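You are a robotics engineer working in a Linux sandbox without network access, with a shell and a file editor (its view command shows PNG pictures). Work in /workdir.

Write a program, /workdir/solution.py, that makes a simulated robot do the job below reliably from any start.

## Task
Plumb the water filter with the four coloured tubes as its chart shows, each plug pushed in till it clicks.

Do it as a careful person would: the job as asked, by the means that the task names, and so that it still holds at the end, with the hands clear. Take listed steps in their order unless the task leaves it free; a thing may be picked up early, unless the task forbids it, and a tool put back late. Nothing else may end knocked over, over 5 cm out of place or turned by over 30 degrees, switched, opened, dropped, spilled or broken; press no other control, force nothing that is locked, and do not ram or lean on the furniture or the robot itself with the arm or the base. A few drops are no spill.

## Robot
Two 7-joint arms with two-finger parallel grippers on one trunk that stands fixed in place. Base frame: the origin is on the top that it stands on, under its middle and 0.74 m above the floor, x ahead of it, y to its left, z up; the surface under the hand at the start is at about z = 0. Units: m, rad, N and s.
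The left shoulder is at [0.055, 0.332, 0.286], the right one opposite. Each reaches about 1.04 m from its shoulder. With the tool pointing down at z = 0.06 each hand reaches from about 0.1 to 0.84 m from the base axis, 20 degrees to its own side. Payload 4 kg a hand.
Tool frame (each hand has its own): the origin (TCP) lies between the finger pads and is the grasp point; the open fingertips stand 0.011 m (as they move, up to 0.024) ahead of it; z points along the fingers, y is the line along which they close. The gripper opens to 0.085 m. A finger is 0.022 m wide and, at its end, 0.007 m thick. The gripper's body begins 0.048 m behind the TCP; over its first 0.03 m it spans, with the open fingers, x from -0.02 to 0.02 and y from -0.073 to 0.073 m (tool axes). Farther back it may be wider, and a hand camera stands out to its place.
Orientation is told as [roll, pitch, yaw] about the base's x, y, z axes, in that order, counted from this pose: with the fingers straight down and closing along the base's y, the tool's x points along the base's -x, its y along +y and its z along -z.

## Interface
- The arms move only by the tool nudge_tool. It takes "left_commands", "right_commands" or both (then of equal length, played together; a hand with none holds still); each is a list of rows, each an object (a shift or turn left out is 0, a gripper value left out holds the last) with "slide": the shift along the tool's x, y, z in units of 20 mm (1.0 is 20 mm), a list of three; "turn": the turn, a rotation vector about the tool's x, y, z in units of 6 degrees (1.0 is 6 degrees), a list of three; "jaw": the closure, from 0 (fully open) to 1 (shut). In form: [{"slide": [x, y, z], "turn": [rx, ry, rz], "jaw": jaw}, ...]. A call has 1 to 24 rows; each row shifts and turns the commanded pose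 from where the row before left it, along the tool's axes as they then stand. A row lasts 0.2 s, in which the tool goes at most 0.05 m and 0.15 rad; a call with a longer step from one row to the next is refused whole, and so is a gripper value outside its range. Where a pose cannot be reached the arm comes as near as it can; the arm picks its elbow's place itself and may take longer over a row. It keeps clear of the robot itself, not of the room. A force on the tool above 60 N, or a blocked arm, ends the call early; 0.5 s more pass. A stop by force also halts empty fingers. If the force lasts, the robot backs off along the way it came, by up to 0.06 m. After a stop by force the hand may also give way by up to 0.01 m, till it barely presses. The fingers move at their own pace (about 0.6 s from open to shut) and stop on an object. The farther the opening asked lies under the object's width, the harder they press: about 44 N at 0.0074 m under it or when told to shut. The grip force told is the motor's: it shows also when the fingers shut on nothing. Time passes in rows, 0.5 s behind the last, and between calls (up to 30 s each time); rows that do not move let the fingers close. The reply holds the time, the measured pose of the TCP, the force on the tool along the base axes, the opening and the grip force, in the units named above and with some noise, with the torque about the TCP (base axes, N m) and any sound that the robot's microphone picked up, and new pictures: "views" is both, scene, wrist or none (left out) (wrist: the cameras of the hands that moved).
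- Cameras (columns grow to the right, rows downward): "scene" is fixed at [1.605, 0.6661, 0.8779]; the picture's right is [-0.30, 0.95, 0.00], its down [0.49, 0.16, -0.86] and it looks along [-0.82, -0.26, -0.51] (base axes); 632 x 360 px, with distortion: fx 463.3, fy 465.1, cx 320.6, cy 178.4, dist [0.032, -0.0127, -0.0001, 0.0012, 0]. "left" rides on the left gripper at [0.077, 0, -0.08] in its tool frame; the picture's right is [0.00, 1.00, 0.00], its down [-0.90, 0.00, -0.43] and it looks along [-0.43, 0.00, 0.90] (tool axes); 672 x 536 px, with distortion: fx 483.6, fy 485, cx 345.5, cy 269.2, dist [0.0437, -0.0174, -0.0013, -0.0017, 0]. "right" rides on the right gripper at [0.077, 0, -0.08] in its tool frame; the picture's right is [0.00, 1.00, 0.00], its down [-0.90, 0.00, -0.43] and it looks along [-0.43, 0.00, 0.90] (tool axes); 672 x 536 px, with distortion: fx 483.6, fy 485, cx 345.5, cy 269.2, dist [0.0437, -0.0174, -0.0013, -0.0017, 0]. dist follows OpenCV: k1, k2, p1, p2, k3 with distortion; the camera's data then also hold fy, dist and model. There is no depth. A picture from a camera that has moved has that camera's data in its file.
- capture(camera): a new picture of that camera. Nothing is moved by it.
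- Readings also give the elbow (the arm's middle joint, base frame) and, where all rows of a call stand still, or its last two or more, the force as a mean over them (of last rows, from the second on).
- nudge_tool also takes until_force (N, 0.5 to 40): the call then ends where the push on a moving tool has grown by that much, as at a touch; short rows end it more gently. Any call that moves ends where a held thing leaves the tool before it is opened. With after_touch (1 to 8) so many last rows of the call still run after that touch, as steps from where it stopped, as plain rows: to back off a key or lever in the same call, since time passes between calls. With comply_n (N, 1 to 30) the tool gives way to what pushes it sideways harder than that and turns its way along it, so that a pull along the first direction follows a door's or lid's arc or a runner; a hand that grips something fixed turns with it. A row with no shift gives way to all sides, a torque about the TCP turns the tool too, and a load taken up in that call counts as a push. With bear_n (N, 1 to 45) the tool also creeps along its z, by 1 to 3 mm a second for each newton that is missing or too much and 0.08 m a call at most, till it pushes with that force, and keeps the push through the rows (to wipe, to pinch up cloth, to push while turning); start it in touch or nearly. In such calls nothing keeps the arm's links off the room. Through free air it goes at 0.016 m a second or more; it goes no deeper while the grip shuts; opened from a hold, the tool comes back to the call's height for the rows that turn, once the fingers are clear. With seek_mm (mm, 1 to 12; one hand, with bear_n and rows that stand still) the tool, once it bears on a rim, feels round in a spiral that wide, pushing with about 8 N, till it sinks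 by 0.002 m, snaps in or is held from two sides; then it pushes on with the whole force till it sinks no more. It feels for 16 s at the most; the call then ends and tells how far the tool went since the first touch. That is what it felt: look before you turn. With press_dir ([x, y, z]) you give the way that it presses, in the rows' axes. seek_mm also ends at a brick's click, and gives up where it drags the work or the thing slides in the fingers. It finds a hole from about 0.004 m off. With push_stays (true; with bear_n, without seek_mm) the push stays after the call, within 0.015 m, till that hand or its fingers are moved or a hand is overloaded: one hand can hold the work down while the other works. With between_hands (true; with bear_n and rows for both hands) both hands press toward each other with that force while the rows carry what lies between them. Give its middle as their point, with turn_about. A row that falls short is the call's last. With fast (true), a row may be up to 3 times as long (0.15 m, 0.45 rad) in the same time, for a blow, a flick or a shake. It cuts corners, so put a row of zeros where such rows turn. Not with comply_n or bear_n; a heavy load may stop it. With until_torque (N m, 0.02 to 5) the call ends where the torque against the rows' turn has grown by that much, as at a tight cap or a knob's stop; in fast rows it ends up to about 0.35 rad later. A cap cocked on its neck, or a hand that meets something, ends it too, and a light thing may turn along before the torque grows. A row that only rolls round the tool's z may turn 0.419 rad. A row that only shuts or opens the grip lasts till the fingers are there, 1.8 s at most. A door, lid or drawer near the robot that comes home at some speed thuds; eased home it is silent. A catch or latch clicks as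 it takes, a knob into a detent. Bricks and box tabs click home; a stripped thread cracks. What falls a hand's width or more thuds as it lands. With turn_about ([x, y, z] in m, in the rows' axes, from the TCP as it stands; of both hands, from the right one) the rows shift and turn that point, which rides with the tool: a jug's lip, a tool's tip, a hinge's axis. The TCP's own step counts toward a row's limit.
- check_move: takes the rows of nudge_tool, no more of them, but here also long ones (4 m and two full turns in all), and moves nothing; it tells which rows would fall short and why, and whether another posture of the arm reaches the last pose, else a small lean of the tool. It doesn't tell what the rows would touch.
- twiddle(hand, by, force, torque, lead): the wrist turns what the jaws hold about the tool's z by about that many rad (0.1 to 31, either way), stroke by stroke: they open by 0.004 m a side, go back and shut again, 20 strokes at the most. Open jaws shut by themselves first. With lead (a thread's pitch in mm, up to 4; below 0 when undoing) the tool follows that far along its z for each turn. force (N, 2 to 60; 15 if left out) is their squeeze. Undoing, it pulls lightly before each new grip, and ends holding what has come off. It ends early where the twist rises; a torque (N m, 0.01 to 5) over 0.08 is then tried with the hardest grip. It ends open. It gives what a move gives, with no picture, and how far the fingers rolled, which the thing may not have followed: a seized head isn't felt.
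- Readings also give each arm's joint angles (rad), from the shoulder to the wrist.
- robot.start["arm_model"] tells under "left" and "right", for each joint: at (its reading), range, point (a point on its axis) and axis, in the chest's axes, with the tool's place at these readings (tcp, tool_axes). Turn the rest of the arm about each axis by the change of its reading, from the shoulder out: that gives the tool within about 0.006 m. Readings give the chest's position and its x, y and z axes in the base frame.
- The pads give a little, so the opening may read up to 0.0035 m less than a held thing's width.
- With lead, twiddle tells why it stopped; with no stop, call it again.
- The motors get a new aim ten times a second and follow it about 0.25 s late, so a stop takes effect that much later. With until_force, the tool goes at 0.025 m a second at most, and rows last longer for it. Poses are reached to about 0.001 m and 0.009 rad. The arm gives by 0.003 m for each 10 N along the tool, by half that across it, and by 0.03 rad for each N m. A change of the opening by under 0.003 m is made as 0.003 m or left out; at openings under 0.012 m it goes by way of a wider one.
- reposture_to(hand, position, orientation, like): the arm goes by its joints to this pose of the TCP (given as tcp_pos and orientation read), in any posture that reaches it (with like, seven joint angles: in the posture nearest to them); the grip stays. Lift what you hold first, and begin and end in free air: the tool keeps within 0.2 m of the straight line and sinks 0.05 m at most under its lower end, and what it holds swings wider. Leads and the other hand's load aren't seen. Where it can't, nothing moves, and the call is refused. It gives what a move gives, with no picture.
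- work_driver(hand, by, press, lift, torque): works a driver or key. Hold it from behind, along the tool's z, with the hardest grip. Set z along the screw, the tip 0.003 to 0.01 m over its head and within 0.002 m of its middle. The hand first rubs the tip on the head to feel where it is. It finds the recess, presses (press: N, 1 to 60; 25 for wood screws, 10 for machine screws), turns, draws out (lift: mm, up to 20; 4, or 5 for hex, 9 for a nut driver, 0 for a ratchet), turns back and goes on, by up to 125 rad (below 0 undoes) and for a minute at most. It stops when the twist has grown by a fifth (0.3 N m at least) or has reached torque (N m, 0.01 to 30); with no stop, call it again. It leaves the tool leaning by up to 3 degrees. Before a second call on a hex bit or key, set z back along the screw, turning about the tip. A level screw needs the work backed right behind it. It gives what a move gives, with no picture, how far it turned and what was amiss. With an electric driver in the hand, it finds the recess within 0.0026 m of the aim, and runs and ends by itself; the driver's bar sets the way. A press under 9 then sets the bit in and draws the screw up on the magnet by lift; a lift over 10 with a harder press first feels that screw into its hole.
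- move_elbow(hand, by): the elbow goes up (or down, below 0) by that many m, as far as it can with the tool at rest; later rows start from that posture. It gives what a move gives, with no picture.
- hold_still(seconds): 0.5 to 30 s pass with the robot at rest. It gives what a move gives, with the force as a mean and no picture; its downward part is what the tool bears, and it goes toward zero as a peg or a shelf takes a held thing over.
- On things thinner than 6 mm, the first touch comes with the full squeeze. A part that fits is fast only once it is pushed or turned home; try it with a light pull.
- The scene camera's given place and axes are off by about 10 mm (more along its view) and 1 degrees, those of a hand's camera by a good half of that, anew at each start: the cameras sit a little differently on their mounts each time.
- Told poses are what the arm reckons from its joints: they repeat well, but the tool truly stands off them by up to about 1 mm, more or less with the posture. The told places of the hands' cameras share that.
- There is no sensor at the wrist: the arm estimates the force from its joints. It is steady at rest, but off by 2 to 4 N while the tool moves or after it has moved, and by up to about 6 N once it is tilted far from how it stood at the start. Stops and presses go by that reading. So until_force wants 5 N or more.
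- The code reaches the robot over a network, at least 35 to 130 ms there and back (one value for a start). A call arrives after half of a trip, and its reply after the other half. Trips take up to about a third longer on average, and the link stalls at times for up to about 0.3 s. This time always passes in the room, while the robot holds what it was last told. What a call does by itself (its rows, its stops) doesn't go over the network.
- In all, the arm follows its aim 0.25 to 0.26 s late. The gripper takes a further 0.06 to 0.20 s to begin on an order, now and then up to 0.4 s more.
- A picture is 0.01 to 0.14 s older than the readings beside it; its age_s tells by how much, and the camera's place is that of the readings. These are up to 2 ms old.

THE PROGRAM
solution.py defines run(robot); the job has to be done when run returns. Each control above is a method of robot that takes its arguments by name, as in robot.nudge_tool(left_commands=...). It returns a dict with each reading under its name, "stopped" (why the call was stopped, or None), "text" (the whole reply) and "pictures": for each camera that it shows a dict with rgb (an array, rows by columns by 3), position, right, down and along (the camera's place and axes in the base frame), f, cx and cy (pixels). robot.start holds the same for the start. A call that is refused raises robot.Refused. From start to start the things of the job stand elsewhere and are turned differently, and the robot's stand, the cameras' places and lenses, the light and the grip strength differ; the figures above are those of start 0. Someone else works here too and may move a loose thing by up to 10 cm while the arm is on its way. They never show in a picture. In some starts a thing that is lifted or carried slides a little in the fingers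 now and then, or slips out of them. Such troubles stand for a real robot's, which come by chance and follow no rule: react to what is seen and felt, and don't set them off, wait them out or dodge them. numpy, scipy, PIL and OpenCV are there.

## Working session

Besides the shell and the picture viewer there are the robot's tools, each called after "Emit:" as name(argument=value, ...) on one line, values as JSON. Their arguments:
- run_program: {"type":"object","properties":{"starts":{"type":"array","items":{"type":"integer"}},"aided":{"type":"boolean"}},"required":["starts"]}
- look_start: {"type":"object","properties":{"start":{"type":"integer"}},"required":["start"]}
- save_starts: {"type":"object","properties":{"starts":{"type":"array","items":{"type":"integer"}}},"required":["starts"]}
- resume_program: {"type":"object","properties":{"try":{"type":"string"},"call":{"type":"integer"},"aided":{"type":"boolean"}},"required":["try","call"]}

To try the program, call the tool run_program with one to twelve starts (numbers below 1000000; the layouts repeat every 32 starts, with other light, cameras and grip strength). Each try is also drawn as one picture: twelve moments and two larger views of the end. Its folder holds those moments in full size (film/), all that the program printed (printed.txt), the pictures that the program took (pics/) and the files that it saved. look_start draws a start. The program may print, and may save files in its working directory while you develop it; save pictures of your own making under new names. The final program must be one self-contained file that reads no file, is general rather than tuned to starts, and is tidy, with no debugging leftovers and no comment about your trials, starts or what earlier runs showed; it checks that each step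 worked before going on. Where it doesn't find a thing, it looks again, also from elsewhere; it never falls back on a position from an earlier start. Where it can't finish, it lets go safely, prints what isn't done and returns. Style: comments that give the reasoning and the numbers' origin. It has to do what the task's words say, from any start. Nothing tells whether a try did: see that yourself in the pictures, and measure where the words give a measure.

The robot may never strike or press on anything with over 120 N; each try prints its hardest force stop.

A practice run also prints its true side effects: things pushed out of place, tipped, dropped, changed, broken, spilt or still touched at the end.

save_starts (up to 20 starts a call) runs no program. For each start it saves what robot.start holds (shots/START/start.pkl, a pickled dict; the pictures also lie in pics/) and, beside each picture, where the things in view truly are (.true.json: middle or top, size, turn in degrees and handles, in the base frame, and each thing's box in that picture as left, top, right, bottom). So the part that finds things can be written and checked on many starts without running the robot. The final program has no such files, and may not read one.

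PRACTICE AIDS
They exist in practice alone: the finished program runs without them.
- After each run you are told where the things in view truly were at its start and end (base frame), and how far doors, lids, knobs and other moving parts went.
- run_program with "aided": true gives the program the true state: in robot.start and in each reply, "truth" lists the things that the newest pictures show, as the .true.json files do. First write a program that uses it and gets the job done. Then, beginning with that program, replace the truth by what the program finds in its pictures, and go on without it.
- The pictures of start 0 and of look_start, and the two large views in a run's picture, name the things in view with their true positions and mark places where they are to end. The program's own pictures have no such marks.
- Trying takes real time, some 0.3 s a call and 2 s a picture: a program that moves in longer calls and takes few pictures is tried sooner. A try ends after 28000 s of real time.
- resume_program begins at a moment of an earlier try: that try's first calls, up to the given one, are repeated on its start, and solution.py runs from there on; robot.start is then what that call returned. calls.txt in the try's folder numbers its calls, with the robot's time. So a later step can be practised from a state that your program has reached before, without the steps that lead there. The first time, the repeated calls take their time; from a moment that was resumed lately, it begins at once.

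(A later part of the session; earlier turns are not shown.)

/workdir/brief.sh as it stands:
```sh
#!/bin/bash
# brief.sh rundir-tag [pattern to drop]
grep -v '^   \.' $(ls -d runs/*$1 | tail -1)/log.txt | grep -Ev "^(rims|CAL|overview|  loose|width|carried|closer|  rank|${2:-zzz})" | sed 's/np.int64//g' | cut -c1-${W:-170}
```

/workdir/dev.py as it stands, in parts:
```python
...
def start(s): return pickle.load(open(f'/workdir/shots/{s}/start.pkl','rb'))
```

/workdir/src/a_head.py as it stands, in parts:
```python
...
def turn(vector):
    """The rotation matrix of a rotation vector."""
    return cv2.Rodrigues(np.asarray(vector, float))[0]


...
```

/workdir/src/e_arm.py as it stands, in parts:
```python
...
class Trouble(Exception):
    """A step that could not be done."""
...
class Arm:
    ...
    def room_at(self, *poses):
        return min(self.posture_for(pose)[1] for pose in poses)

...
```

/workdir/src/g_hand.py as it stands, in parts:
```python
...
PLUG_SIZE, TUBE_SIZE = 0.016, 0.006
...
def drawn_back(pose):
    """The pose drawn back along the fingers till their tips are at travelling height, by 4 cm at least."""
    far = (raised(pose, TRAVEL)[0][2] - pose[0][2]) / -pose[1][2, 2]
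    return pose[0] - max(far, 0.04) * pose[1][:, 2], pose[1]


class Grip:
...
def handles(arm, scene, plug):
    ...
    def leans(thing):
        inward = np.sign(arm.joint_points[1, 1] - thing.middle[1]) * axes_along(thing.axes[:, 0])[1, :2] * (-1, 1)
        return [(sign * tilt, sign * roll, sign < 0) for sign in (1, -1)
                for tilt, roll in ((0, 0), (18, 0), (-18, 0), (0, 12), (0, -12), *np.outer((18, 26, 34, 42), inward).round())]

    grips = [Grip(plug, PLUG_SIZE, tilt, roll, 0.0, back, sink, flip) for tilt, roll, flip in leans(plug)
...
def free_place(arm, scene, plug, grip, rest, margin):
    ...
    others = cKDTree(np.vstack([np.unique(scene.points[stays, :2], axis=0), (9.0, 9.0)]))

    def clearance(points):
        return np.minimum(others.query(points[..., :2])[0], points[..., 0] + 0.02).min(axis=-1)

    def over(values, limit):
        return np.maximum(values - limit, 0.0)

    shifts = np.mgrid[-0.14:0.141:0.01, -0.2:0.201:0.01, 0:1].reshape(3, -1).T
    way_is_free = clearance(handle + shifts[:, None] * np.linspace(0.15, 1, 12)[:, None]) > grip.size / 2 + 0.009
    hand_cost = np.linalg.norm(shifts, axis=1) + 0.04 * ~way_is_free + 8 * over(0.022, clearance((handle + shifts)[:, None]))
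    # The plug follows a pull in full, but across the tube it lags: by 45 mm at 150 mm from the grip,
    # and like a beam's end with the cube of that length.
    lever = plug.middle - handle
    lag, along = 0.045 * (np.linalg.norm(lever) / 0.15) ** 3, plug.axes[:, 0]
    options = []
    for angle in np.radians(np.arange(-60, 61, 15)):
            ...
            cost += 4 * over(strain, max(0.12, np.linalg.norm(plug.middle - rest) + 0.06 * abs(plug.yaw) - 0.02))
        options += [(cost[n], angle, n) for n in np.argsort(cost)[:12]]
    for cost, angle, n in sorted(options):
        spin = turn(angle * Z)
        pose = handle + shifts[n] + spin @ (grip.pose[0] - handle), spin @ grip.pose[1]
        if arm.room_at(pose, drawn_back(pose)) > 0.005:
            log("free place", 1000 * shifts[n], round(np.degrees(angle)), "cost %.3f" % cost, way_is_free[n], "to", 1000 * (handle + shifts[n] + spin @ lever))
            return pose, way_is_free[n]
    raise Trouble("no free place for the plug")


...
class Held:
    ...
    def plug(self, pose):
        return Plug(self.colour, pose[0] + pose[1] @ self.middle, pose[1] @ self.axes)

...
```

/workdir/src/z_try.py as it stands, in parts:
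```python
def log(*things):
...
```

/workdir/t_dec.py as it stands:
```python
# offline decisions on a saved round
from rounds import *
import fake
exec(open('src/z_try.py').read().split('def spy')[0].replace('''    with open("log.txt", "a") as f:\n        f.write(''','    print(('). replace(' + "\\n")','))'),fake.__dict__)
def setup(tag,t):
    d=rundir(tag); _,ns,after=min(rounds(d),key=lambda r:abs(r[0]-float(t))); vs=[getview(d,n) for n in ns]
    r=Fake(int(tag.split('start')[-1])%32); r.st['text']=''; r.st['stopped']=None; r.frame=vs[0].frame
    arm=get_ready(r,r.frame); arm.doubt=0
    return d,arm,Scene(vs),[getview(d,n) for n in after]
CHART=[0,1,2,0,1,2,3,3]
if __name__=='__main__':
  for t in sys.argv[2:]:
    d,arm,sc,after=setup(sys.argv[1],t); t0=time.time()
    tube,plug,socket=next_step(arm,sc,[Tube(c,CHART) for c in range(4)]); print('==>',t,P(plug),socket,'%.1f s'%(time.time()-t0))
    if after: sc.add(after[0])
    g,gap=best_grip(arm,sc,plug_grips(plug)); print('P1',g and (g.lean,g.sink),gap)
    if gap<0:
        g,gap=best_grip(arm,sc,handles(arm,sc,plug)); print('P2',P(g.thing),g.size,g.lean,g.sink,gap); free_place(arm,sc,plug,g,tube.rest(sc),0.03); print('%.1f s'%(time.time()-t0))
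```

View /workdir/v/a.png

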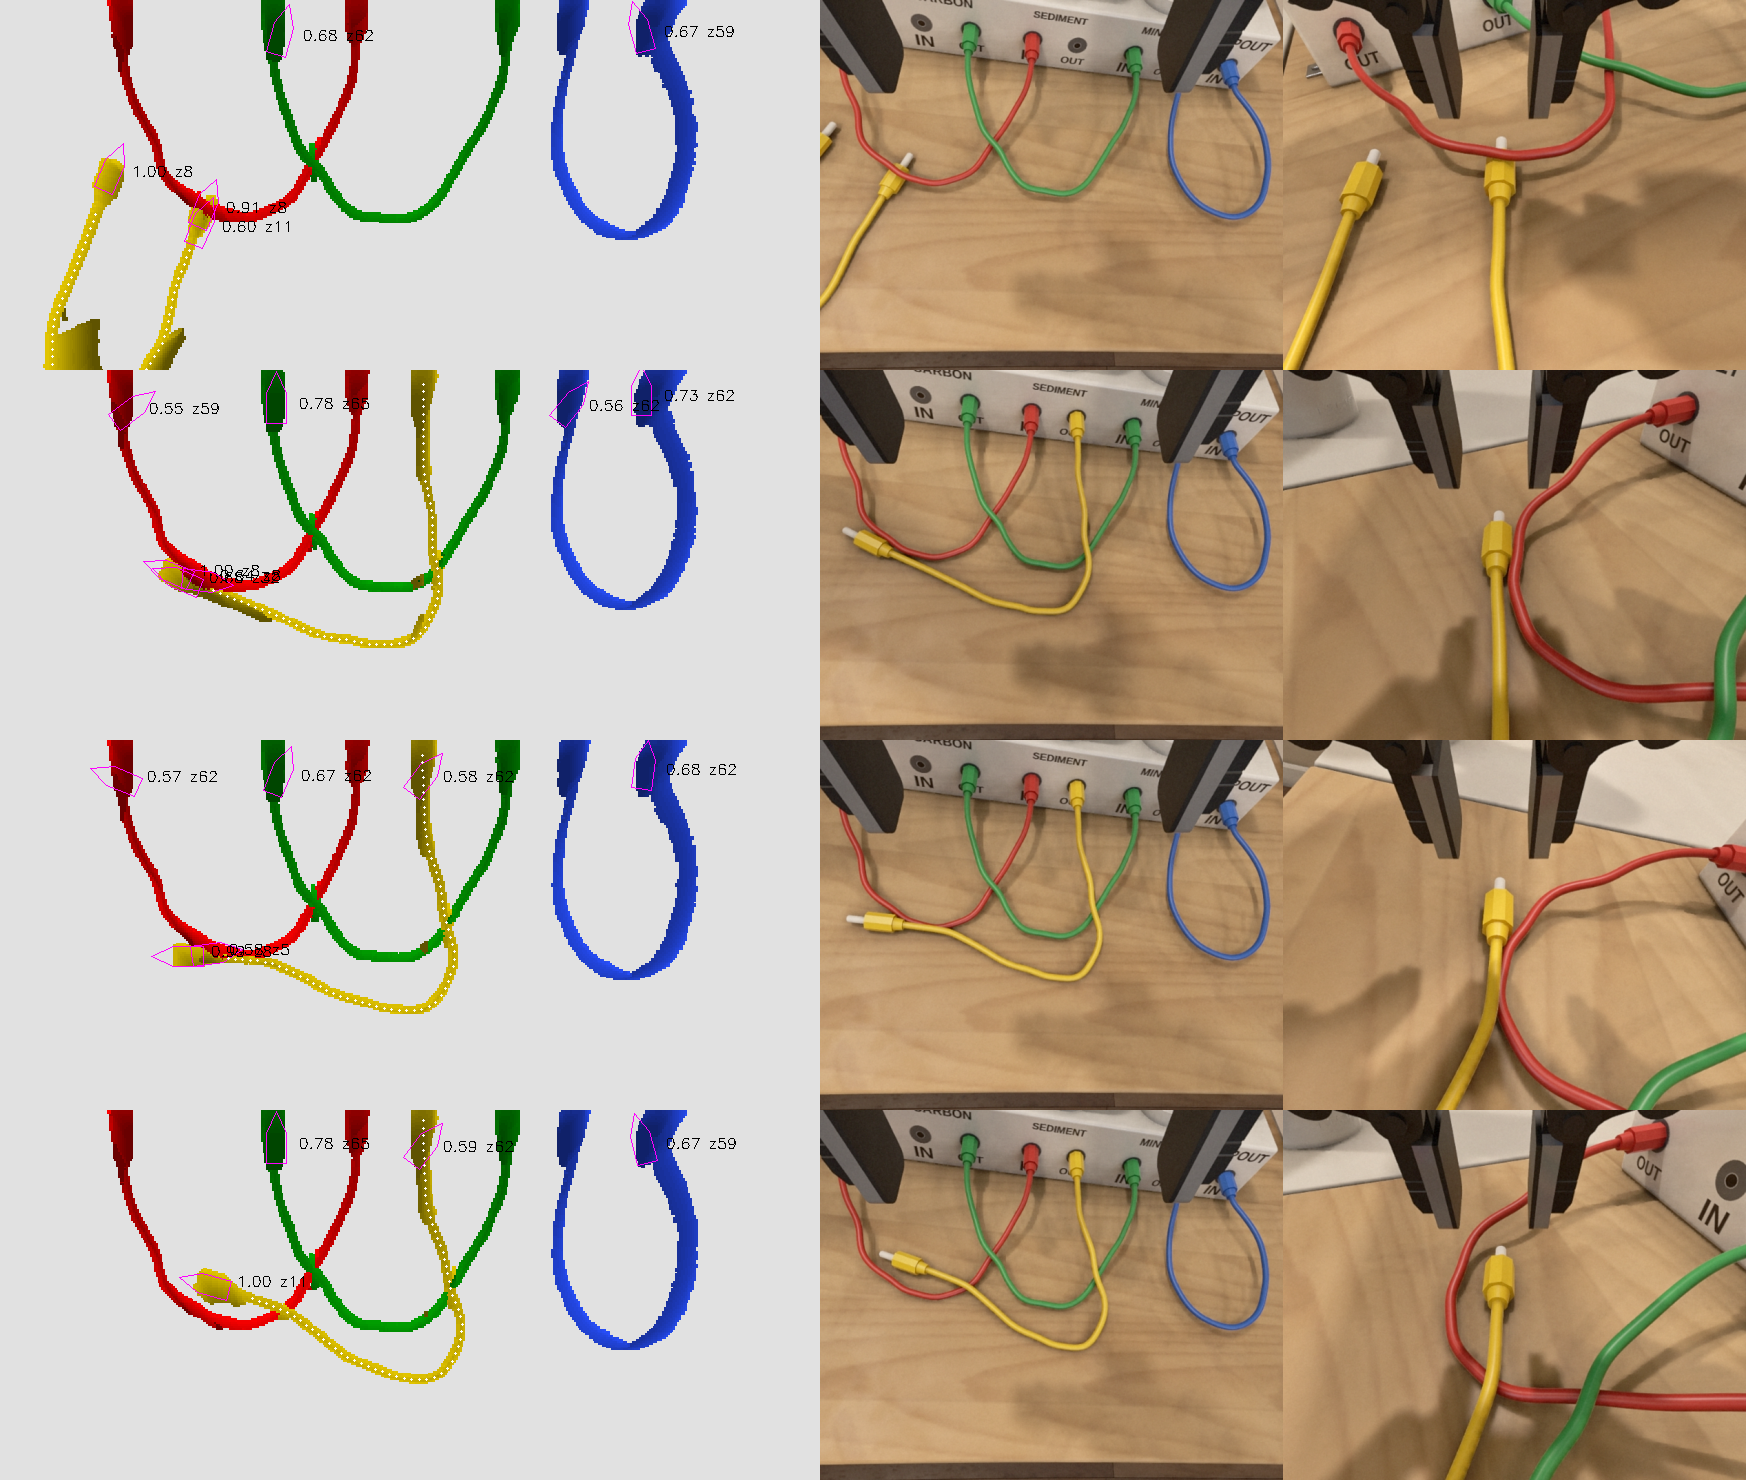

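```bash
cd /workdir && python - <<'E'
p='src/g_hand.py'; s=open(p).read()
a=s.index('    shifts = np.mgrid[-0.14'); b=s.index('    raise Trouble("no free place')
s=s[:a]+'''    def less(vectors, length):
        return vectors * np.maximum(0, 1 - length / (np.linalg.norm(vectors, axis=1, keepdims=True) + 1e-6))

    def way_is_free(start, ways, width):
        """Whether a thing can slide these ways without coming closer to a tube than it is."""
        least = clearance(start + ways[:, None] * np.linspace(0.1, 1, 19)[:, None])
        return least > min(width / 2 + 0.009, clearance(start[None]) - 0.003)

    shifts = np.mgrid[-0.14:0.141:0.01, -0.2:0.201:0.01, 0:1].reshape(3, -1).T
    hand_slides = way_is_free(handle, shifts, grip.size)
    hand_cost = np.linalg.norm(shifts, axis=1) + 8 * over(0.022, clearance((handle + shifts)[:, None]))
    # The plug follows a pull in full, but across the tube it lags: by 45 mm at 150 mm from the grip,
    # and like a beam's end with the cube of that length. Let go, the tube takes back some 15 mm.
    lever = plug.middle - handle
    lag, along = 0.045 * (np.linalg.norm(lever) / 0.15) ** 3, plug.axes[:, 0]
    options = []
    for angle in np.radians(np.arange(-60, 61, 15)):
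        moved = shifts + turn(angle * Z) @ lever - lever
        pulled = np.outer(moved @ along, along)
        moved = less(pulled + less(moved - pulled, lag), 0.015)
        middle, yaw = plug.middle + moved, plug.yaw + angle / 2
        body = middle[:, None] + np.outer((-0.02, 0.0, 0.02), turn(angle / 2 * Z) @ along)
        slides = hand_slides & way_is_free(plug.middle, moved, PLUG_SIZE)
        astray = np.linalg.norm(middle[:, :2] - np.clip(middle[:, :2], (0.05, -0.24), (0.2, 0.15)), axis=1)
        cost = (hand_cost + 0.04 * ~slides + 0.04 * abs(angle) + 0.1 * over(abs(yaw), 0.9) + 4 * astray
                + 8 * over(margin, clearance(body)) + 8 * over(0.02, np.linalg.norm(moved, axis=1) + 0.02 * abs(angle)))
        if rest is not None:
            # Friction holds a plug little farther out than where it has been dragged to.
            strain = np.linalg.norm(middle - rest, axis=1) + 0.06 * abs(yaw)
            cost += 2 * over(strain, max(0.12, np.linalg.norm(plug.middle - rest) + 0.06 * abs(plug.yaw) - 0.01))
        options += [(cost[n], angle, n, slides[n], middle[n]) for n in np.argsort(cost)[:12]]
    for cost, angle, n, slides, middle in sorted(options):
        spin = turn(angle * Z)
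        pose = handle + shifts[n] + spin @ (grip.pose[0] - handle), spin @ grip.pose[1]
        if arm.room_at(pose, drawn_back(pose)) > 0.005:
            log("free place", 1000 * shifts[n], round(np.degrees(angle)), "cost %.3f" % cost, slides, "to", 1000 * middle)
            return pose, slides
'''+s[b:]
open(p,'w').write(s)
E
for a in "019_start10 389 479 511" "019_start17 389 429 462 622" "019_start6 405" "019_start28 244 384"; do python t_dec.py $a | grep -Ev '^  (loose|rank)'; done
```

```text
==> 389 <y 169.4 -149.6 7.5 yaw -19.5 pitch -2.6 m0.93> 4 1.2 s
P1 ((20, -7, False), np.float64(0.0012367415675305377)) -0.001785250402934738
P2 <y 199.6 -160.2 8.4 yaw -19.6 pitch 2.3 m0.00> 0.006 (0, 0, False) 0.006004887457782206 0.003606583679989178
free place [30.0, -20.0, 0.0] 60 cost 0.078 True to [196.82, -188.4, 7.55]
1.7 s
==> 479 <y 164.4 -170.1 8.3 yaw 65.6 pitch 1.5 m0.99> 1 0.9 s
P1 ((20, 14, False), np.float64(-0.0018016655490196544)) -0.00855537937688643
P2 <y 194.5 -96.1 5.8 yaw 67.2 pitch 4.6 m0.00> 0.006 (0, 0, False) 0.0038888366592194834 0.0032302343860197737
free place [-60.0, 0.0, 0.0] -30 cost 0.121 False to [92.18, -151.65, 8.32]
1.4 s
==> 511 <y 173.1 -160.0 8.9 yaw 87.2 pitch -1.5 m0.99> 1 0.8 s
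P1 ((20, 21, False), np.float64(-0.001742318807957691)) -0.0037840238181224796
P2 <y 186.9 -75.7 6.2 yaw 64.8 pitch 3.4 m0.00> 0.006 (0, 0, False) 0.004562966453824781 0.004218760161883806
free place [0.0, 0.0, 0.0] -60 cost 0.119 False to [126.29, -116.52, 9.05]
1.3 s
==> 389 <r 131.6 147.5 9.8 yaw -68.8 pitch 3.3 m0.88> 0 1.1 s
P1 ((20, -21, False), np.float64(-0.0025271694837452467)) -0.006629683977352149
P2 <r 150.8 101.4 8.2 yaw -66.5 pitch 1.0 m0.00> 0.006 (0, 0, False) 0.006000873338744126 0.004034749942434336
free place [80.0, -70.0, 0.0] 30 cost 0.171 False to [181.23, 73.61, 9.51]
1.7 s
==> 429 <r 131.6 78.1 9.1 yaw -25.9 pitch -0.7 m0.95> 0 1.0 s
P1 ((20, 0, False), np.float64(0.004765879878375284)) -0.01053684803477907
P2 <r 192.9 48.9 6.4 yaw -24.9 pitch 5.2 m0.00> 0.006 (0, 0, False) 0.004416501813113774 0.00437039768771242
free place [40.0, -20.0, 0.0] -30 cost 0.066 True to [177.58, 80.38, 9.17]
1.6 s
==> 462 <r 148.3 67.8 7.8 yaw -18.6 pitch -1.1 m0.96> 0 1.2 s
P1 ((20, -7, False), np.float64(0.0008971934248225411)) -0.008728340610083967
P2 <r 190.1 54.0 8.5 yaw -17.7 pitch 2.8 m0.00> 0.006 (0, 0, False) 0.006006979204366874 0.004285423931656743
free place [40.0, 30.0, 0.0] 0 cost 0.050 True to [175.84, 87.9, 7.79]
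1.7 s
==> 622 <r 183.5 -34.2 7.8 yaw -75.1 pitch -0.3 m0.95> 3 0.9 s
P1 ((20, -14, False), np.float64(-0.0017515009318511746)) -0.007953756087745407
P2 <r 198.7 -94.3 6.2 yaw -77.7 pitch 1.7 m0.00> 0.006 (0, 0, False) 0.004868800514287243 0.003919898311346868
free place [60.0, -80.0, 0.0] 45 cost 0.154 True to [205.11, -127.15, 8.03]
1.4 s
==> 405 <y 36.9 -85.3 7.3 yaw 11.0 pitch -1.7 m1.00> 1 0.6 s
P1 ((20, -14, False), np.float64(-0.0017661720247348386)) -0.008788533823690792
P2 <y 195.2 -32.8 12.8 yaw 49.7 pitch -0.1 m0.00> 0.006 (0, 0, False) 0.0060000067409089995 0.0029832110530449464
free place [10.0, -40.0, 0.0] 30 cost 0.062 True to [72.53, -125.38, 7.67]
1.1 s
==> 244 <b 139.0 -59.4 7.8 yaw 28.6 pitch 0.7 m0.97> 7 2.7 s
P1 ((20, -7, False), np.float64(0.00039186967547786075)) -0.007079974661829668
P2 <b 193.1 -29.2 5.5 yaw 32.7 pitch 1.7 m0.00> 0.006 (0, 0, False) 0.0041742271441074915 0.00444604780587934
free place [30.0, 40.0, 0.0] -60 cost 0.092 True to [166.7, 25.48, 7.75]
3.2 s
==> 384 <g 66.3 257.2 9.5 yaw 34.6 pitch -3.8 m0.88> 2 1.5 s
P1 None -1.0
P2 <g 143.0 308.1 9.9 yaw 34.8 pitch 0.2 m0.00> 0.006 (np.float64(-24.0), np.float64(35.0), False) -0.003659531838877765 0.0043639533132095246
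free place [70.0, -150.0, 0.0] 30 cost 0.226 False to [158.64, 97.2, 9.44]
1.9 s
```

```bash
cd /workdir && python - <<'E'
p='src/g_hand.py'; s=open(p).read()
s=s.replace('''[:40]):
        for tilt''','''[:40]):
        place.middle[2] = max(place.middle[2] - 0.004, TUBE_SIZE / 2)      # the cloud is fat on top
        for tilt''')
open(p,'w').write(s)
E
python t_dec.py 019_start28 384 | grep -Ev '^  (loose|rank)'; python t_dec.py 019_start17 389 429| grep -Ev '^  (loose|rank)'; ./build.sh z_try.py
```

```text
==> 384 <g 66.3 257.2 9.5 yaw 34.6 pitch -3.8 m0.88> 2 1.5 s
P1 None -1.0
P2 <g 123.3 294.4 6.1 yaw 33.9 pitch 0.5 m0.00> 0.006 (np.float64(-14.0), np.float64(22.0), False) -0.002847810628800838 -0.0037431599960469977
free place [-10.0, -180.0, 0.0] 0 cost 0.220 False to [54.99, 95.62, 9.29]
2.3 s
==> 389 <r 131.6 147.5 9.8 yaw -68.8 pitch 3.3 m0.88> 0 1.2 s
P1 ((20, -21, False), np.float64(-0.0025271694837452467)) -0.006629683977352149
P2 <r 150.8 101.4 4.2 yaw -66.5 pitch 1.0 m0.00> 0.006 (0, 0, False) 0.0030343897278833467 0.0041029906185148304
free place [80.0, -70.0, 0.0] 30 cost 0.171 False to [181.21, 73.6, 9.51]
1.7 s
==> 429 <r 131.6 78.1 9.1 yaw -25.9 pitch -0.7 m0.95> 0 1.1 s
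P1 ((20, 0, False), np.float64(0.004765879878375284)) -0.01053684803477907
P2 <r 192.9 48.9 3.0 yaw -24.9 pitch 5.2 m0.00> 0.006 (0, 0, False) 0.0010050308918265246 0.004370397687712424
free place [40.0, -20.0, 0.0] -30 cost 0.066 True to [177.56, 80.35, 9.17]
1.6 s
```

Emit:
run_program(starts=[25,28,16,15,2,7,18,30])

```text
start 25: the program ran to its end; ended at 606 s after 415 calls; force stops 0; side effects: none; picture: runs/020_start25/film.png
truly, at the start (base frame, m): red tube middle [0.436, -0.609, 0.006]; red tube plug middle [0.503, -0.529, 0.01], turned 153.0 degrees; red tube plug middle [0.535, -0.561, 0.008], turned 104.0 degrees; yellow tube middle [0.272, -0.442, 0.004]; yellow tube plug middle [0.318, -0.333, 0.008], turned -42.0 degrees; yellow tube plug middle [0.377, -0.385, 0.008], turned -43.0 degrees; green tube middle [0.544, -0.689, 0.004]; green tube plug middle [0.641, -0.618, 0.008], turned -73.0 degrees; green tube plug middle [0.664, -0.695, 0.008], turned -73.0 degrees; blue tube middle [0.366, -0.497, 0.004]; blue tube plug middle [0.446, -0.404, 0.008], turned -58.0 degrees; blue tube plug middle [0.48, -0.476, 0.008], turned -59.0 degrees
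truly, at the end (base frame, m): red tube middle [0.413, -0.446, 0.035]; red tube plug middle [0.385, -0.305, 0.04], turned 137.0 degrees; red tube plug middle [0.518, -0.437, 0.04], turned 113.0 degrees; yellow tube middle [0.416, -0.484, 0.024]; yellow tube plug middle [0.434, -0.352, 0.04], turned -45.0 degrees; yellow tube plug middle [0.555, -0.474, 0.04], turned -46.0 degrees; green tube middle [0.461, -0.525, 0.02]; green tube plug middle [0.471, -0.389, 0.04], turned -45.0 degrees; green tube plug middle [0.603, -0.522, 0.04], turned -46.0 degrees; blue tube middle [0.587, -0.662, 0.023]; blue tube plug middle [0.64, -0.559, 0.04], turned -45.0 degrees; blue tube plug middle [0.689, -0.608, 0.04], turned -45.0 degrees
home 8

start 28: the program ran to its end; ended at 1253 s after 904 calls; force stops 0; side effects: none; picture: runs/020_start28/film.png
truly, at the start (base frame, m): red tube middle [0.755, 0.437, 0.004]; red tube plug middle [0.635, 0.423, 0.008], turned 78.0 degrees; red tube plug middle [0.653, 0.492, 0.008], turned 83.0 degrees; yellow tube middle [0.549, 0.253, 0.004]; yellow tube plug middle [0.429, 0.239, 0.008], turned 78.0 degrees; yellow tube plug middle [0.449, 0.315, 0.008], turned 79.0 degrees; green tube middle [0.847, 0.559, 0.007]; green tube plug middle [0.745, 0.609, 0.008], turned -104.0 degrees; green tube plug middle [0.771, 0.628, 0.01], turned -146.0 degrees; blue tube middle [0.667, 0.274, 0.006]; blue tube plug middle [0.564, 0.321, 0.008], turned 44.0 degrees; blue tube plug middle [0.6, 0.376, 0.008], turned 50.0 degrees
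truly, at the end (base frame, m): red tube middle [0.515, 0.308, 0.023]; red tube plug middle [0.508, 0.448, 0.04], turned 45.0 degrees; yellow tube middle [0.559, 0.348, 0.025]; yellow tube plug middle [0.545, 0.485, 0.04], turned 45.0 degrees; green tube middle [0.803, 0.378, 0.005]; green tube plug middle [0.696, 0.39, 0.008], turned -88.0 degrees; green tube plug middle [0.752, 0.474, 0.01], turned -160.0 degrees; blue tube middle [0.733, 0.514, 0.028]; blue tube plug middle [0.63, 0.569, 0.04], turned 44.0 degrees; blue tube plug middle [0.678, 0.618, 0.04], turned 45.0 degrees; chrome dome cover middle [0.861, 0.705, 0.016], turned 45.0 degrees; new cartridge middle [0.939, 0.655, 0.039], turned 45.0 degrees
home 6

start 16: the program ran to its end; ended at 857 s after 569 calls; force stops 0; side effects: none; picture: runs/020_start16/film.png
truly, at the start (base frame, m): red tube middle [0.467, -0.626, 0.004]; red tube plug middle [0.497, -0.511, 0.008], turned -34.0 degrees; red tube plug middle [0.563, -0.555, 0.008], turned -34.0 degrees; yellow tube middle [0.315, -0.432, 0.004]; yellow tube plug middle [0.323, -0.313, 0.008], turned -23.0 degrees; yellow tube plug middle [0.396, -0.345, 0.008], turned -23.0 degrees; green tube middle [0.402, -0.748, 0.003]; green tube plug middle [0.439, -0.634, 0.008], turned -38.0 degrees; green tube plug middle [0.504, -0.684, 0.008], turned -38.0 degrees; blue tube middle [0.343, -0.571, 0.004]; blue tube plug middle [0.381, -0.458, 0.008], turned -38.0 degrees; blue tube plug middle [0.444, -0.507, 0.008], turned -38.0 degrees
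truly, at the end (base frame, m): red tube middle [0.382, -0.448, 0.023]; red tube plug middle [0.385, -0.304, 0.04], turned -44.0 degrees; red tube plug middle [0.518, -0.438, 0.04], turned -45.0 degrees; yellow tube middle [0.419, -0.49, 0.026]; yellow tube plug middle [0.434, -0.353, 0.04], turned -45.0 degrees; yellow tube plug middle [0.554, -0.475, 0.04], turned -46.0 degrees; green tube middle [0.462, -0.522, 0.024]; green tube plug middle [0.47, -0.39, 0.04], turned -45.0 degrees; green tube plug middle [0.602, -0.523, 0.04], turned -46.0 degrees; blue tube middle [0.584, -0.66, 0.023]; blue tube plug middle [0.64, -0.559, 0.04], turned -45.0 degrees; blue tube plug middle [0.689, -0.608, 0.04], turned -45.0 degrees
home 8

start 15: the program ran to its end; ended at 657 s after 447 calls; force stops 0; side effects: none; picture: runs/020_start15/film.png
truly, at the start (base frame, m): red tube middle [0.74, 0.403, 0.004]; red tube plug middle [0.621, 0.418, 0.008], turned 63.0 degrees; red tube plug middle [0.657, 0.49, 0.008], turned 63.0 degrees; yellow tube middle [0.623, 0.195, 0.005]; yellow tube plug middle [0.512, 0.244, 0.008], turned 47.0 degrees; yellow tube plug middle [0.57, 0.3, 0.008], turned 47.0 degrees; green tube middle [0.815, 0.366, 0.005]; green tube plug middle [0.698, 0.397, 0.008], turned 54.0 degrees; green tube plug middle [0.758, 0.477, 0.008], turned 45.0 degrees; blue tube middle [0.572, 0.262, 0.004]; blue tube plug middle [0.478, 0.337, 0.008], turned 32.0 degrees; blue tube plug middle [0.547, 0.379, 0.008], turned 32.0 degrees
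truly, at the end (base frame, m): red tube middle [0.515, 0.306, 0.025]; red tube plug middle [0.375, 0.314, 0.04], turned 46.0 degrees; red tube plug middle [0.508, 0.448, 0.04], turned 44.0 degrees; yellow tube middle [0.559, 0.349, 0.024]; yellow tube plug middle [0.423, 0.363, 0.04], turned 45.0 degrees; yellow tube plug middle [0.545, 0.485, 0.04], turned 45.0 degrees; green tube middle [0.6, 0.392, 0.023]; green tube plug middle [0.46, 0.4, 0.04], turned 45.0 degrees; green tube plug middle [0.593, 0.533, 0.04], turned 45.0 degrees; blue tube middle [0.733, 0.516, 0.023]; blue tube plug middle [0.63, 0.569, 0.04], turned 44.0 degrees; blue tube plug middle [0.678, 0.618, 0.04], turned 44.0 degrees; chrome dome cover middle [0.861, 0.705, 0.016], turned 45.0 degrees; new cartridge middle [0.939, 0.655, 0.039], turned 45.0 degrees; worn cartridge middle [0.826, 0.782, 0.039], turned 45.0 degrees; brass ring nut middle [1.037, 0.663, 0.008], turned 45.0 degrees
home 8

start 2: the program ran to its end; ended at 491 s after 327 calls; force stops 0; side effects: none; picture: runs/020_start2/film.png
truly, at the start (base frame, m): red tube middle [0.716, 0.403, 0.004]; red tube plug middle [0.604, 0.424, 0.008], turned 66.0 degrees; red tube plug middle [0.637, 0.497, 0.008], turned 66.0 degrees; yellow tube middle [0.579, 0.168, 0.004]; yellow tube plug middle [0.467, 0.211, 0.008], turned 49.0 degrees; yellow tube plug middle [0.52, 0.272, 0.008], turned 49.0 degrees; green tube middle [0.827, 0.421, 0.004]; green tube plug middle [0.718, 0.47, 0.008], turned 46.0 degrees; green tube plug middle [0.773, 0.528, 0.008], turned 46.0 degrees; blue tube middle [0.569, 0.299, 0.004]; blue tube plug middle [0.461, 0.35, 0.008], turned 45.0 degrees; blue tube plug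 middle [0.517, 0.407, 0.008], turned 45.0 degrees
truly, at the end (base frame, m): red tube middle [0.511, 0.304, 0.022]; red tube plug middle [0.375, 0.314, 0.04], turned 46.0 degrees; red tube plug middle [0.508, 0.448, 0.04], turned 45.0 degrees; yellow tube middle [0.535, 0.348, 0.063]; yellow tube plug middle [0.545, 0.485, 0.04], turned 45.0 degrees; yellow tube plug middle [0.423, 0.363, 0.04], turned -135.0 degrees; green tube middle [0.6, 0.392, 0.026]; green tube plug middle [0.46, 0.4, 0.04], turned 46.0 degrees; green tube plug middle [0.593, 0.533, 0.04], turned 44.0 degrees; blue tube middle [0.729, 0.512, 0.023]; blue tube plug middle [0.629, 0.569, 0.04], turned 44.0 degrees; blue tube plug middle [0.678, 0.618, 0.04], turned 44.0 degrees
home 8

start 7: the program ran to its end; ended at 525 s after 347 calls; force stops 0; side effects: none; picture: runs/020_start7/film.png
truly, at the start (base frame, m): red tube middle [0.672, 0.296, 0.006]; red tube plug middle [0.566, 0.346, 0.008], turned 46.0 degrees; red tube plug middle [0.61, 0.398, 0.008], turned 49.0 degrees; yellow tube middle [0.516, 0.155, 0.004]; yellow tube plug middle [0.433, 0.241, 0.008], turned 24.0 degrees; yellow tube plug middle [0.506, 0.274, 0.008], turned 24.0 degrees; green tube middle [0.787, 0.459, 0.004]; green tube plug middle [0.7, 0.542, 0.008], turned 27.0 degrees; green tube plug middle [0.772, 0.578, 0.008], turned 27.0 degrees; blue tube middle [0.6, 0.302, 0.004]; blue tube plug middle [0.492, 0.352, 0.008], turned 44.0 degrees; blue tube plug middle [0.547, 0.41, 0.008], turned 46.0 degrees
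truly, at the end (base frame, m): red tube middle [0.516, 0.31, 0.021]; red tube plug middle [0.375, 0.314, 0.04], turned 45.0 degrees; red tube plug middle [0.508, 0.448, 0.04], turned 45.0 degrees; yellow tube middle [0.559, 0.348, 0.026]; yellow tube plug middle [0.423, 0.363, 0.04], turned 45.0 degrees; yellow tube plug middle [0.545, 0.485, 0.04], turned 44.0 degrees; green tube middle [0.6, 0.392, 0.021]; green tube plug middle [0.46, 0.4, 0.04], turned 46.0 degrees; green tube plug middle [0.593, 0.533, 0.04], turned 44.0 degrees; blue tube middle [0.731, 0.515, 0.023]; blue tube plug middle [0.629, 0.569, 0.04], turned 44.0 degrees; blue tube plug middle [0.678, 0.618, 0.04], turned 44.0 degrees
home 8

start 18: the program ran to its end; ended at 654 s after 470 calls; force stops 0; side effects: none; picture: runs/020_start18/film.png
truly, at the start (base frame, m): red tube middle [0.672, 0.414, 0.004]; red tube plug middle [0.557, 0.447, 0.008], turned 54.0 degrees; red tube plug middle [0.604, 0.512, 0.008], turned 54.0 degrees; yellow tube middle [0.516, 0.145, 0.004]; yellow tube plug middle [0.429, 0.228, 0.008], turned 27.0 degrees; yellow tube plug middle [0.501, 0.264, 0.008], turned 27.0 degrees; green tube middle [0.786, 0.471, 0.004]; green tube plug middle [0.708, 0.562, 0.008], turned 21.0 degrees; green tube plug middle [0.782, 0.591, 0.008], turned 21.0 degrees; blue tube middle [0.702, 0.346, 0.006]; blue tube plug middle [0.592, 0.39, 0.008], turned 48.0 degrees; blue tube plug middle [0.642, 0.45, 0.008], turned 49.0 degrees
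truly, at the end (base frame, m): red tube middle [0.518, 0.31, 0.025]; red tube plug middle [0.375, 0.314, 0.04], turned 46.0 degrees; red tube plug middle [0.508, 0.448, 0.04], turned 44.0 degrees; yellow tube middle [0.567, 0.359, 0.027]; yellow tube plug middle [0.424, 0.363, 0.04], turned 46.0 degrees; yellow tube plug middle [0.545, 0.485, 0.04], turned 45.0 degrees; green tube middle [0.599, 0.392, 0.02]; green tube plug middle [0.46, 0.4, 0.04], turned 46.0 degrees; green tube plug middle [0.593, 0.533, 0.04], turned 44.0 degrees; blue tube middle [0.725, 0.51, 0.02]; blue tube plug middle [0.629, 0.569, 0.04], turned 44.0 degrees; blue tube plug middle [0.678, 0.619, 0.04], turned 45.0 degrees
home 8

start 30: the program ran to its end; ended at 601 s after 401 calls; force stops 0; side effects: none; picture: runs/020_start30/film.png
truly, at the start (base frame, m): red tube middle [0.724, 0.439, 0.004]; red tube plug middle [0.606, 0.423, 0.008], turned 78.0 degrees; red tube plug middle [0.623, 0.502, 0.008], turned 78.0 degrees; yellow tube middle [0.505, 0.133, 0.004]; yellow tube plug middle [0.428, 0.225, 0.008], turned 20.0 degrees; yellow tube plug middle [0.503, 0.252, 0.008], turned 20.0 degrees; green tube middle [0.825, 0.572, 0.004]; green tube plug middle [0.707, 0.554, 0.008], turned 80.0 degrees; green tube plug middle [0.721, 0.632, 0.008], turned 80.0 degrees; blue tube middle [0.588, 0.331, 0.004]; blue tube plug middle [0.469, 0.346, 0.008], turned 63.0 degrees; blue tube plug middle [0.505, 0.417, 0.008], turned 63.0 degrees
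truly, at the end (base frame, m): red tube middle [0.515, 0.307, 0.025]; red tube plug middle [0.375, 0.315, 0.04], turned 46.0 degrees; red tube plug middle [0.508, 0.448, 0.04], turned 45.0 degrees; yellow tube middle [0.557, 0.348, 0.022]; yellow tube plug middle [0.423, 0.363, 0.04], turned 45.0 degrees; yellow tube plug middle [0.545, 0.485, 0.04], turned 45.0 degrees; green tube middle [0.6, 0.391, 0.028]; green tube plug middle [0.46, 0.4, 0.04], turned 45.0 degrees; green tube plug middle [0.593, 0.533, 0.04], turned 45.0 degrees; blue tube middle [0.731, 0.515, 0.023]; blue tube plug middle [0.63, 0.57, 0.04], turned 44.0 degrees; blue tube plug middle [0.678, 0.618, 0.04], turned 44.0 degrees
home 8
```

```bash
cd /workdir; ./brief.sh 020_start28 'before|touch|down short|push' | sed 's/np.float64//g; s/filled {.*//' | awk '/=== t 3[0-9][0-9]/{p=1} p' | cut -c1-130 | head -70
```

```text
=== t 347.0 
next <b 41.2 130.5 9.2 yaw 8.6 pitch -0.4 m1.00> 6
grip (20, 7, False) sink 1.0 gap 4.0
=== t 396.1 
next <g 68.1 255.2 13.6 yaw 36.5 pitch -1.9 m0.86> 2
FREE gap -1000.0
handle <g 149.2 310.4 8.8 yaw 33.6 pitch 0.5 m0.00> 0.006 ((-19.0), (28.0), False) sink -2.2 gap 2.6
free place [100.0, -130.0, 0.0] 30 cost 0.225 False to [189.3, 113.62, 13.64]
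=== t 447.8 
next <g 195.1 96.8 8.3 yaw 55.4 pitch -6.0 m0.98> 2
FREE gap -1000.0
handle <g 195.1 96.8 8.3 yaw 55.4 pitch -6.0 m0.98> 0.016 (-18, 0, False) sink 3.1 gap 4.0
free place [0.0, -30.0, 0.0] -15 cost 0.040 True to [195.14, 81.76, 8.35]
=== t 477.7 
next <g 191.1 74.4 9.2 yaw 47.8 pitch -4.0 m0.99> 2
FREE gap -1000.0
handle <g 191.1 74.4 9.2 yaw 47.8 pitch -4.0 m0.99> 0.016 (-18, 0, False) sink 4.3 gap 3.9
free place [-30.0, 20.0, 0.0] 0 cost 0.036 True to [173.53, 86.03, 9.18]
=== t 508.5 
next <g 164.0 102.0 7.9 yaw 35.5 pitch -4.4 m0.99> 2
FREE gap -1000.0
handle <g 164.0 102.0 7.9 yaw 35.5 pitch -4.4 m0.99> 0.016 (-18, 0, False) sink 3.0 gap 3.7
free place [20.0, -30.0, 0.0] 0 cost 0.036 True to [175.68, 84.45, 7.94]
=== t 537.0 
next <g 183.7 75.0 8.7 yaw 45.1 pitch -3.6 m1.00> 2
FREE gap -1000.0
handle <g 183.7 75.0 8.7 yaw 45.1 pitch -3.6 m1.00> 0.016 (-18, 0, False) sink 3.9 gap 4.0
free place [20.0, -30.0, 0.0] 0 cost 0.036 True to [195.36, 57.48, 8.69]
=== t 567.5 
next <g 186.8 71.1 9.8 yaw 47.3 pitch -3.3 m0.99> 2
FREE gap -1000.0
handle <g 186.8 71.1 9.8 yaw 47.3 pitch -3.3 m0.99> 0.016 (-18, 0, False) sink 4.3 gap 3.9
free place [20.0, -30.0, 0.0] 0 cost 0.036 True to [198.53, 53.58, 9.8]
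=== t 598.3 
next <g 191.6 64.4 9.2 yaw 50.8 pitch -3.2 m0.99> 2
FREE gap -1000.0
handle <g 191.6 64.4 9.2 yaw 50.8 pitch -3.2 m0.99> 0.016 (-18, 0, False) sink 4.3 gap 3.9
free place [-30.0, 20.0, 0.0] 0 cost 0.036 True to [174.04, 76.06, 9.18]
=== t 627.4 
next <g 165.2 95.4 8.7 yaw 35.1 pitch -2.7 m1.00> 2
FREE gap -1000.0
handle <g 165.2 95.4 8.7 yaw 35.1 pitch -2.7 m1.00> 0.016 (-18, 0, False) sink 4.1 gap 3.9
free place [20.0, -30.0, 0.0] 0 cost 0.036 True to [176.85, 77.9, 8.68]
=== t 656.5 
next <g 185.2 68.0 8.6 yaw 46.2 pitch -2.9 m0.99> 2
FREE gap -1000.0
handle <g 185.2 68.0 8.6 yaw 46.2 pitch -2.9 m0.99> 0.016 (-18, 0, False) sink 3.9 gap 3.7
free place [20.0, -30.0, 0.0] 0 cost 0.036 True to [196.84, 50.47, 8.6]
=== t 686.0 
next <g 187.9 64.5 8.9 yaw 49.0 pitch -2.7 m1.00> 2
FREE gap -1000.0
handle <g 187.9 64.5 8.9 yaw 49.0 pitch -2.7 m1.00> 0.016 (-18, 0, False) sink 4.3 gap 4.1
free place [20.0, -30.0, 0.0] 0 cost 0.036 True to [199.59, 47.0, 8.92]
=== t 714.9 
next <g 187.3 66.2 9.5 yaw 48.4 pitch -3.6 m0.99> 2
FREE gap -1000.0
handle <g 187.3 66.2 9.5 yaw 48.4 pitch -3.6 m0.99> 0.016 (-18, 0, False) sink 4.3 gap 3.9
free place [20.0, -30.0, 0.0] 0 cost 0.036 True to [199.02, 48.65, 9.5]
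=== t 744.4 
next <g 187.3 66.4 9.4 yaw 48.2 pitch -3.4 m0.99> 2
FREE gap -1000.0
handle <g 187.3 66.4 9.4 yaw 48.2 pitch -3.4 m0.99> 0.016 (-18, 0, False) sink 4.3 gap 3.9
free place [20.0, -30.0, 0.0] 0 cost 0.036 True to [198.98, 48.9, 9.4]
=== t 773.3 
next <g 188.5 64.5 7.9 yaw 49.0 pitch -3.6 m0.99> 2
FREE gap -1000.0
handle <g 188.5 64.5 7.9 yaw 49.0 pitch -3.6 m0.99> 0.016 (-18, 0, False) sink 3.1 gap 3.9
free place [-30.0, 20.0, 0.0] 0 cost 0.036 True to [170.93, 76.22, 7.91]
=== t 802.9 
next <g 164.4 101.0 8.6 yaw 31.7 pitch -2.9 m1.00> 2
```

```bash
cd /workdir && for s in 2 16; do ./brief.sh 020_start$s 'before|touch|down short|push' | sed 's/np.float64//g; s/filled {.*//' | cut -c1-130; done
```

```text
=== t 54.0 filled set() home 
next <r 95.3 27.2 6.5 yaw 20.3 pitch -1.2 m1.00> 0
grip (20, 0, False) sink 3.4 gap 3.9
=== t 107.0 
next <r 106.0 -51.2 7.8 yaw -43.1 pitch 1.1 m0.98> 3
grip (20, 0, False) sink -1.7 gap 3.9
=== t 151.1 
next <g 144.0 138.7 7.1 yaw 0.2 pitch -3.8 m1.00> 2
grip (20, 14, False) sink -1.4 gap 3.9
=== t 203.7 
next <g 126.0 97.0 6.8 yaw -60.6 pitch -1.0 m0.99> 5
grip (20, 0, False) sink 3.4 gap 3.8
=== t 247.7 
next <y 150.5 -221.2 7.6 yaw 3.1 pitch -0.1 m0.99> 4
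grip (20, 0, False) sink 3.4 gap 3.9
=== t 298.9 
next <y 183.5 -154.5 8.2 yaw 87.7 pitch -2.8 m0.98> 1
FREE gap -7.7
handle <y 189.2 -88.4 5.5 yaw 80.0 pitch 0.0 m0.00> 0.006 (0, 0, False) sink 4.5 gap 3.7
free place [80.0, -70.0, 0.0] -60 cost 0.206 False to [195.28, -174.44, 8.01]
=== t 341.3 
next <y 227.0 -84.3 5.6 yaw 72.0 pitch 1.1 m0.98> 1
grip (20, 7, False) sink 1.0 gap 3.3
=== t 390.0 
next <b 30.8 -44.9 7.9 yaw -4.3 pitch -1.7 m0.97> 7
grip (20, 14, False) sink -1.8 gap 0.4
=== t 441.5 
next <b 50.3 -51.1 35.3 yaw 58.3 pitch -6.3 m0.98> 6
grip (20, 21, False) sink 6.5 gap 2.6
=== t 490.6 
RESULT [0, 1, 2, 3, 4, 5, 6, 7]
=== t 45.2 filled set() home 
next <g 207.4 58.1 11.4 yaw 7.4 pitch 1.3 m0.99> 2
grip (20, -7, False) sink 1.0 gap 2.2
=== t 100.5 
next <g 216.2 133.6 9.4 yaw -84.5 pitch -5.2 m1.00> 5
grip (20, 0, False) sink 3.5 gap 3.7
seated <g 9.8 94.1 40.1 yaw -0.1 pitch 0.7 m0.89> [-0.72, 0.01, -0.01]
=== t 178.1 
next <b 114.7 -28.3 10.9 yaw 7.0 pitch -1.5 m0.99> 7
grip (20, 0, False) sink 3.5 gap 2.9
TROUBLE stopped in row 15 (right hand): the force on the tool changed by as much as was asked; the commanded pose now lies on the 
=== t 240.4 
next <r 68.0 8.1 5.2 yaw -20.1 pitch 1.0 m0.99> 0
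grip (20, 0, False) sink 3.4 gap 3.8
=== t 294.7 
next <r 65.9 84.6 9.6 yaw -52.9 pitch 2.4 m0.94> 3
FREE gap -10.8
handle <r 142.5 -18.9 3.0 yaw -50.8 pitch 0.2 m0.00> 0.006 (0, 12, False) sink -1.0 gap 0.4
free place [0.0, -10.0, 0.0] 45 cost 0.107 False to [44.18, 21.1, 9.72]
=== t 351.4 
next <r 37.4 55.1 7.3 yaw -41.9 pitch 1.1 m0.98> 3
FREE gap -9.0
TROUBLE no room for the fingers on the tube
=== t 380.4 
next <r 37.0 55.1 6.7 yaw -41.7 pitch 0.8 m0.97> 3
FREE gap -10.2
TROUBLE no room for the fingers on the tube
=== t 413.4 
next <r 36.9 55.6 6.5 yaw -41.5 pitch 0.6 m0.97> 3
FREE gap -9.4
TROUBLE no room for the fingers on the tube
=== t 446.3 
next <b 27.7 36.1 9.0 yaw -2.3 pitch -4.9 m0.97> 7
FREE gap -3.1
handle <b 138.6 6.2 13.7 yaw -25.4 pitch 4.5 m0.00> 0.006 (0, 0, False) sink 6.0 gap 4.3
free place [10.0, 10.0, 0.0] -60 cost 0.096 False to [106.04, 97.67, 12.03]
=== t 504.5 
next <y 31.4 -176.9 6.7 yaw 21.9 pitch -0.9 m0.99> 4
grip (20, 0, False) sink 3.4 gap 3.7
SEEK depth 12.7 [-12.75, 0.06, -0.19] stopped in row 2 (right hand): it sank and bears again, or is held from two sides; the comma
=== t 571.8 
next <y 28.1 -234.0 35.4 yaw 48.7 pitch 1.6 m0.95> 1
TROUBLE the plug has moved
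=== t 598.1 
next <y 13.9 -237.1 7.1 yaw 49.1 pitch 2.1 m0.98> 1
FREE gap -1000.0
handle <y 137.4 -42.2 13.7 yaw 133.6 pitch -8.0 m0.00> 0.006 (0, 0, True) sink 6.1 gap -1.6
free place [40.0, 10.0, 0.0] -60 cost 0.123 False to [63.66, -143.54, 3.86]
TROUBLE stopped in row 6 (right hand): the force on the tool changed by as much as was asked; the commanded pose now lies on the r
=== t 653.7 
next <y 24.9 -148.9 7.1 yaw 30.0 pitch -1.0 m0.99> 1
grip (20, 7, False) sink 1.0 gap 3.9
=== t 700.8 
next <b 114.1 150.2 9.0 yaw -70.2 pitch -0.1 m0.99> 7
grip (20, 0, False) sink 3.5 gap 3.8
=== t 750.5 
next <b 27.7 142.7 7.8 yaw -14.0 pitch 0.3 m1.00> 6
grip (20, 0, False) sink 3.4 gap 4.0
=== t 800.9 
next <r 25.3 -19.0 8.2 yaw -28.4 pitch -2.4 m0.99> 3
grip (20, 0, False) sink 3.5 gap 2.9
=== t 857.4 
RESULT [0, 1, 2, 3, 4, 5, 6, 7]
```

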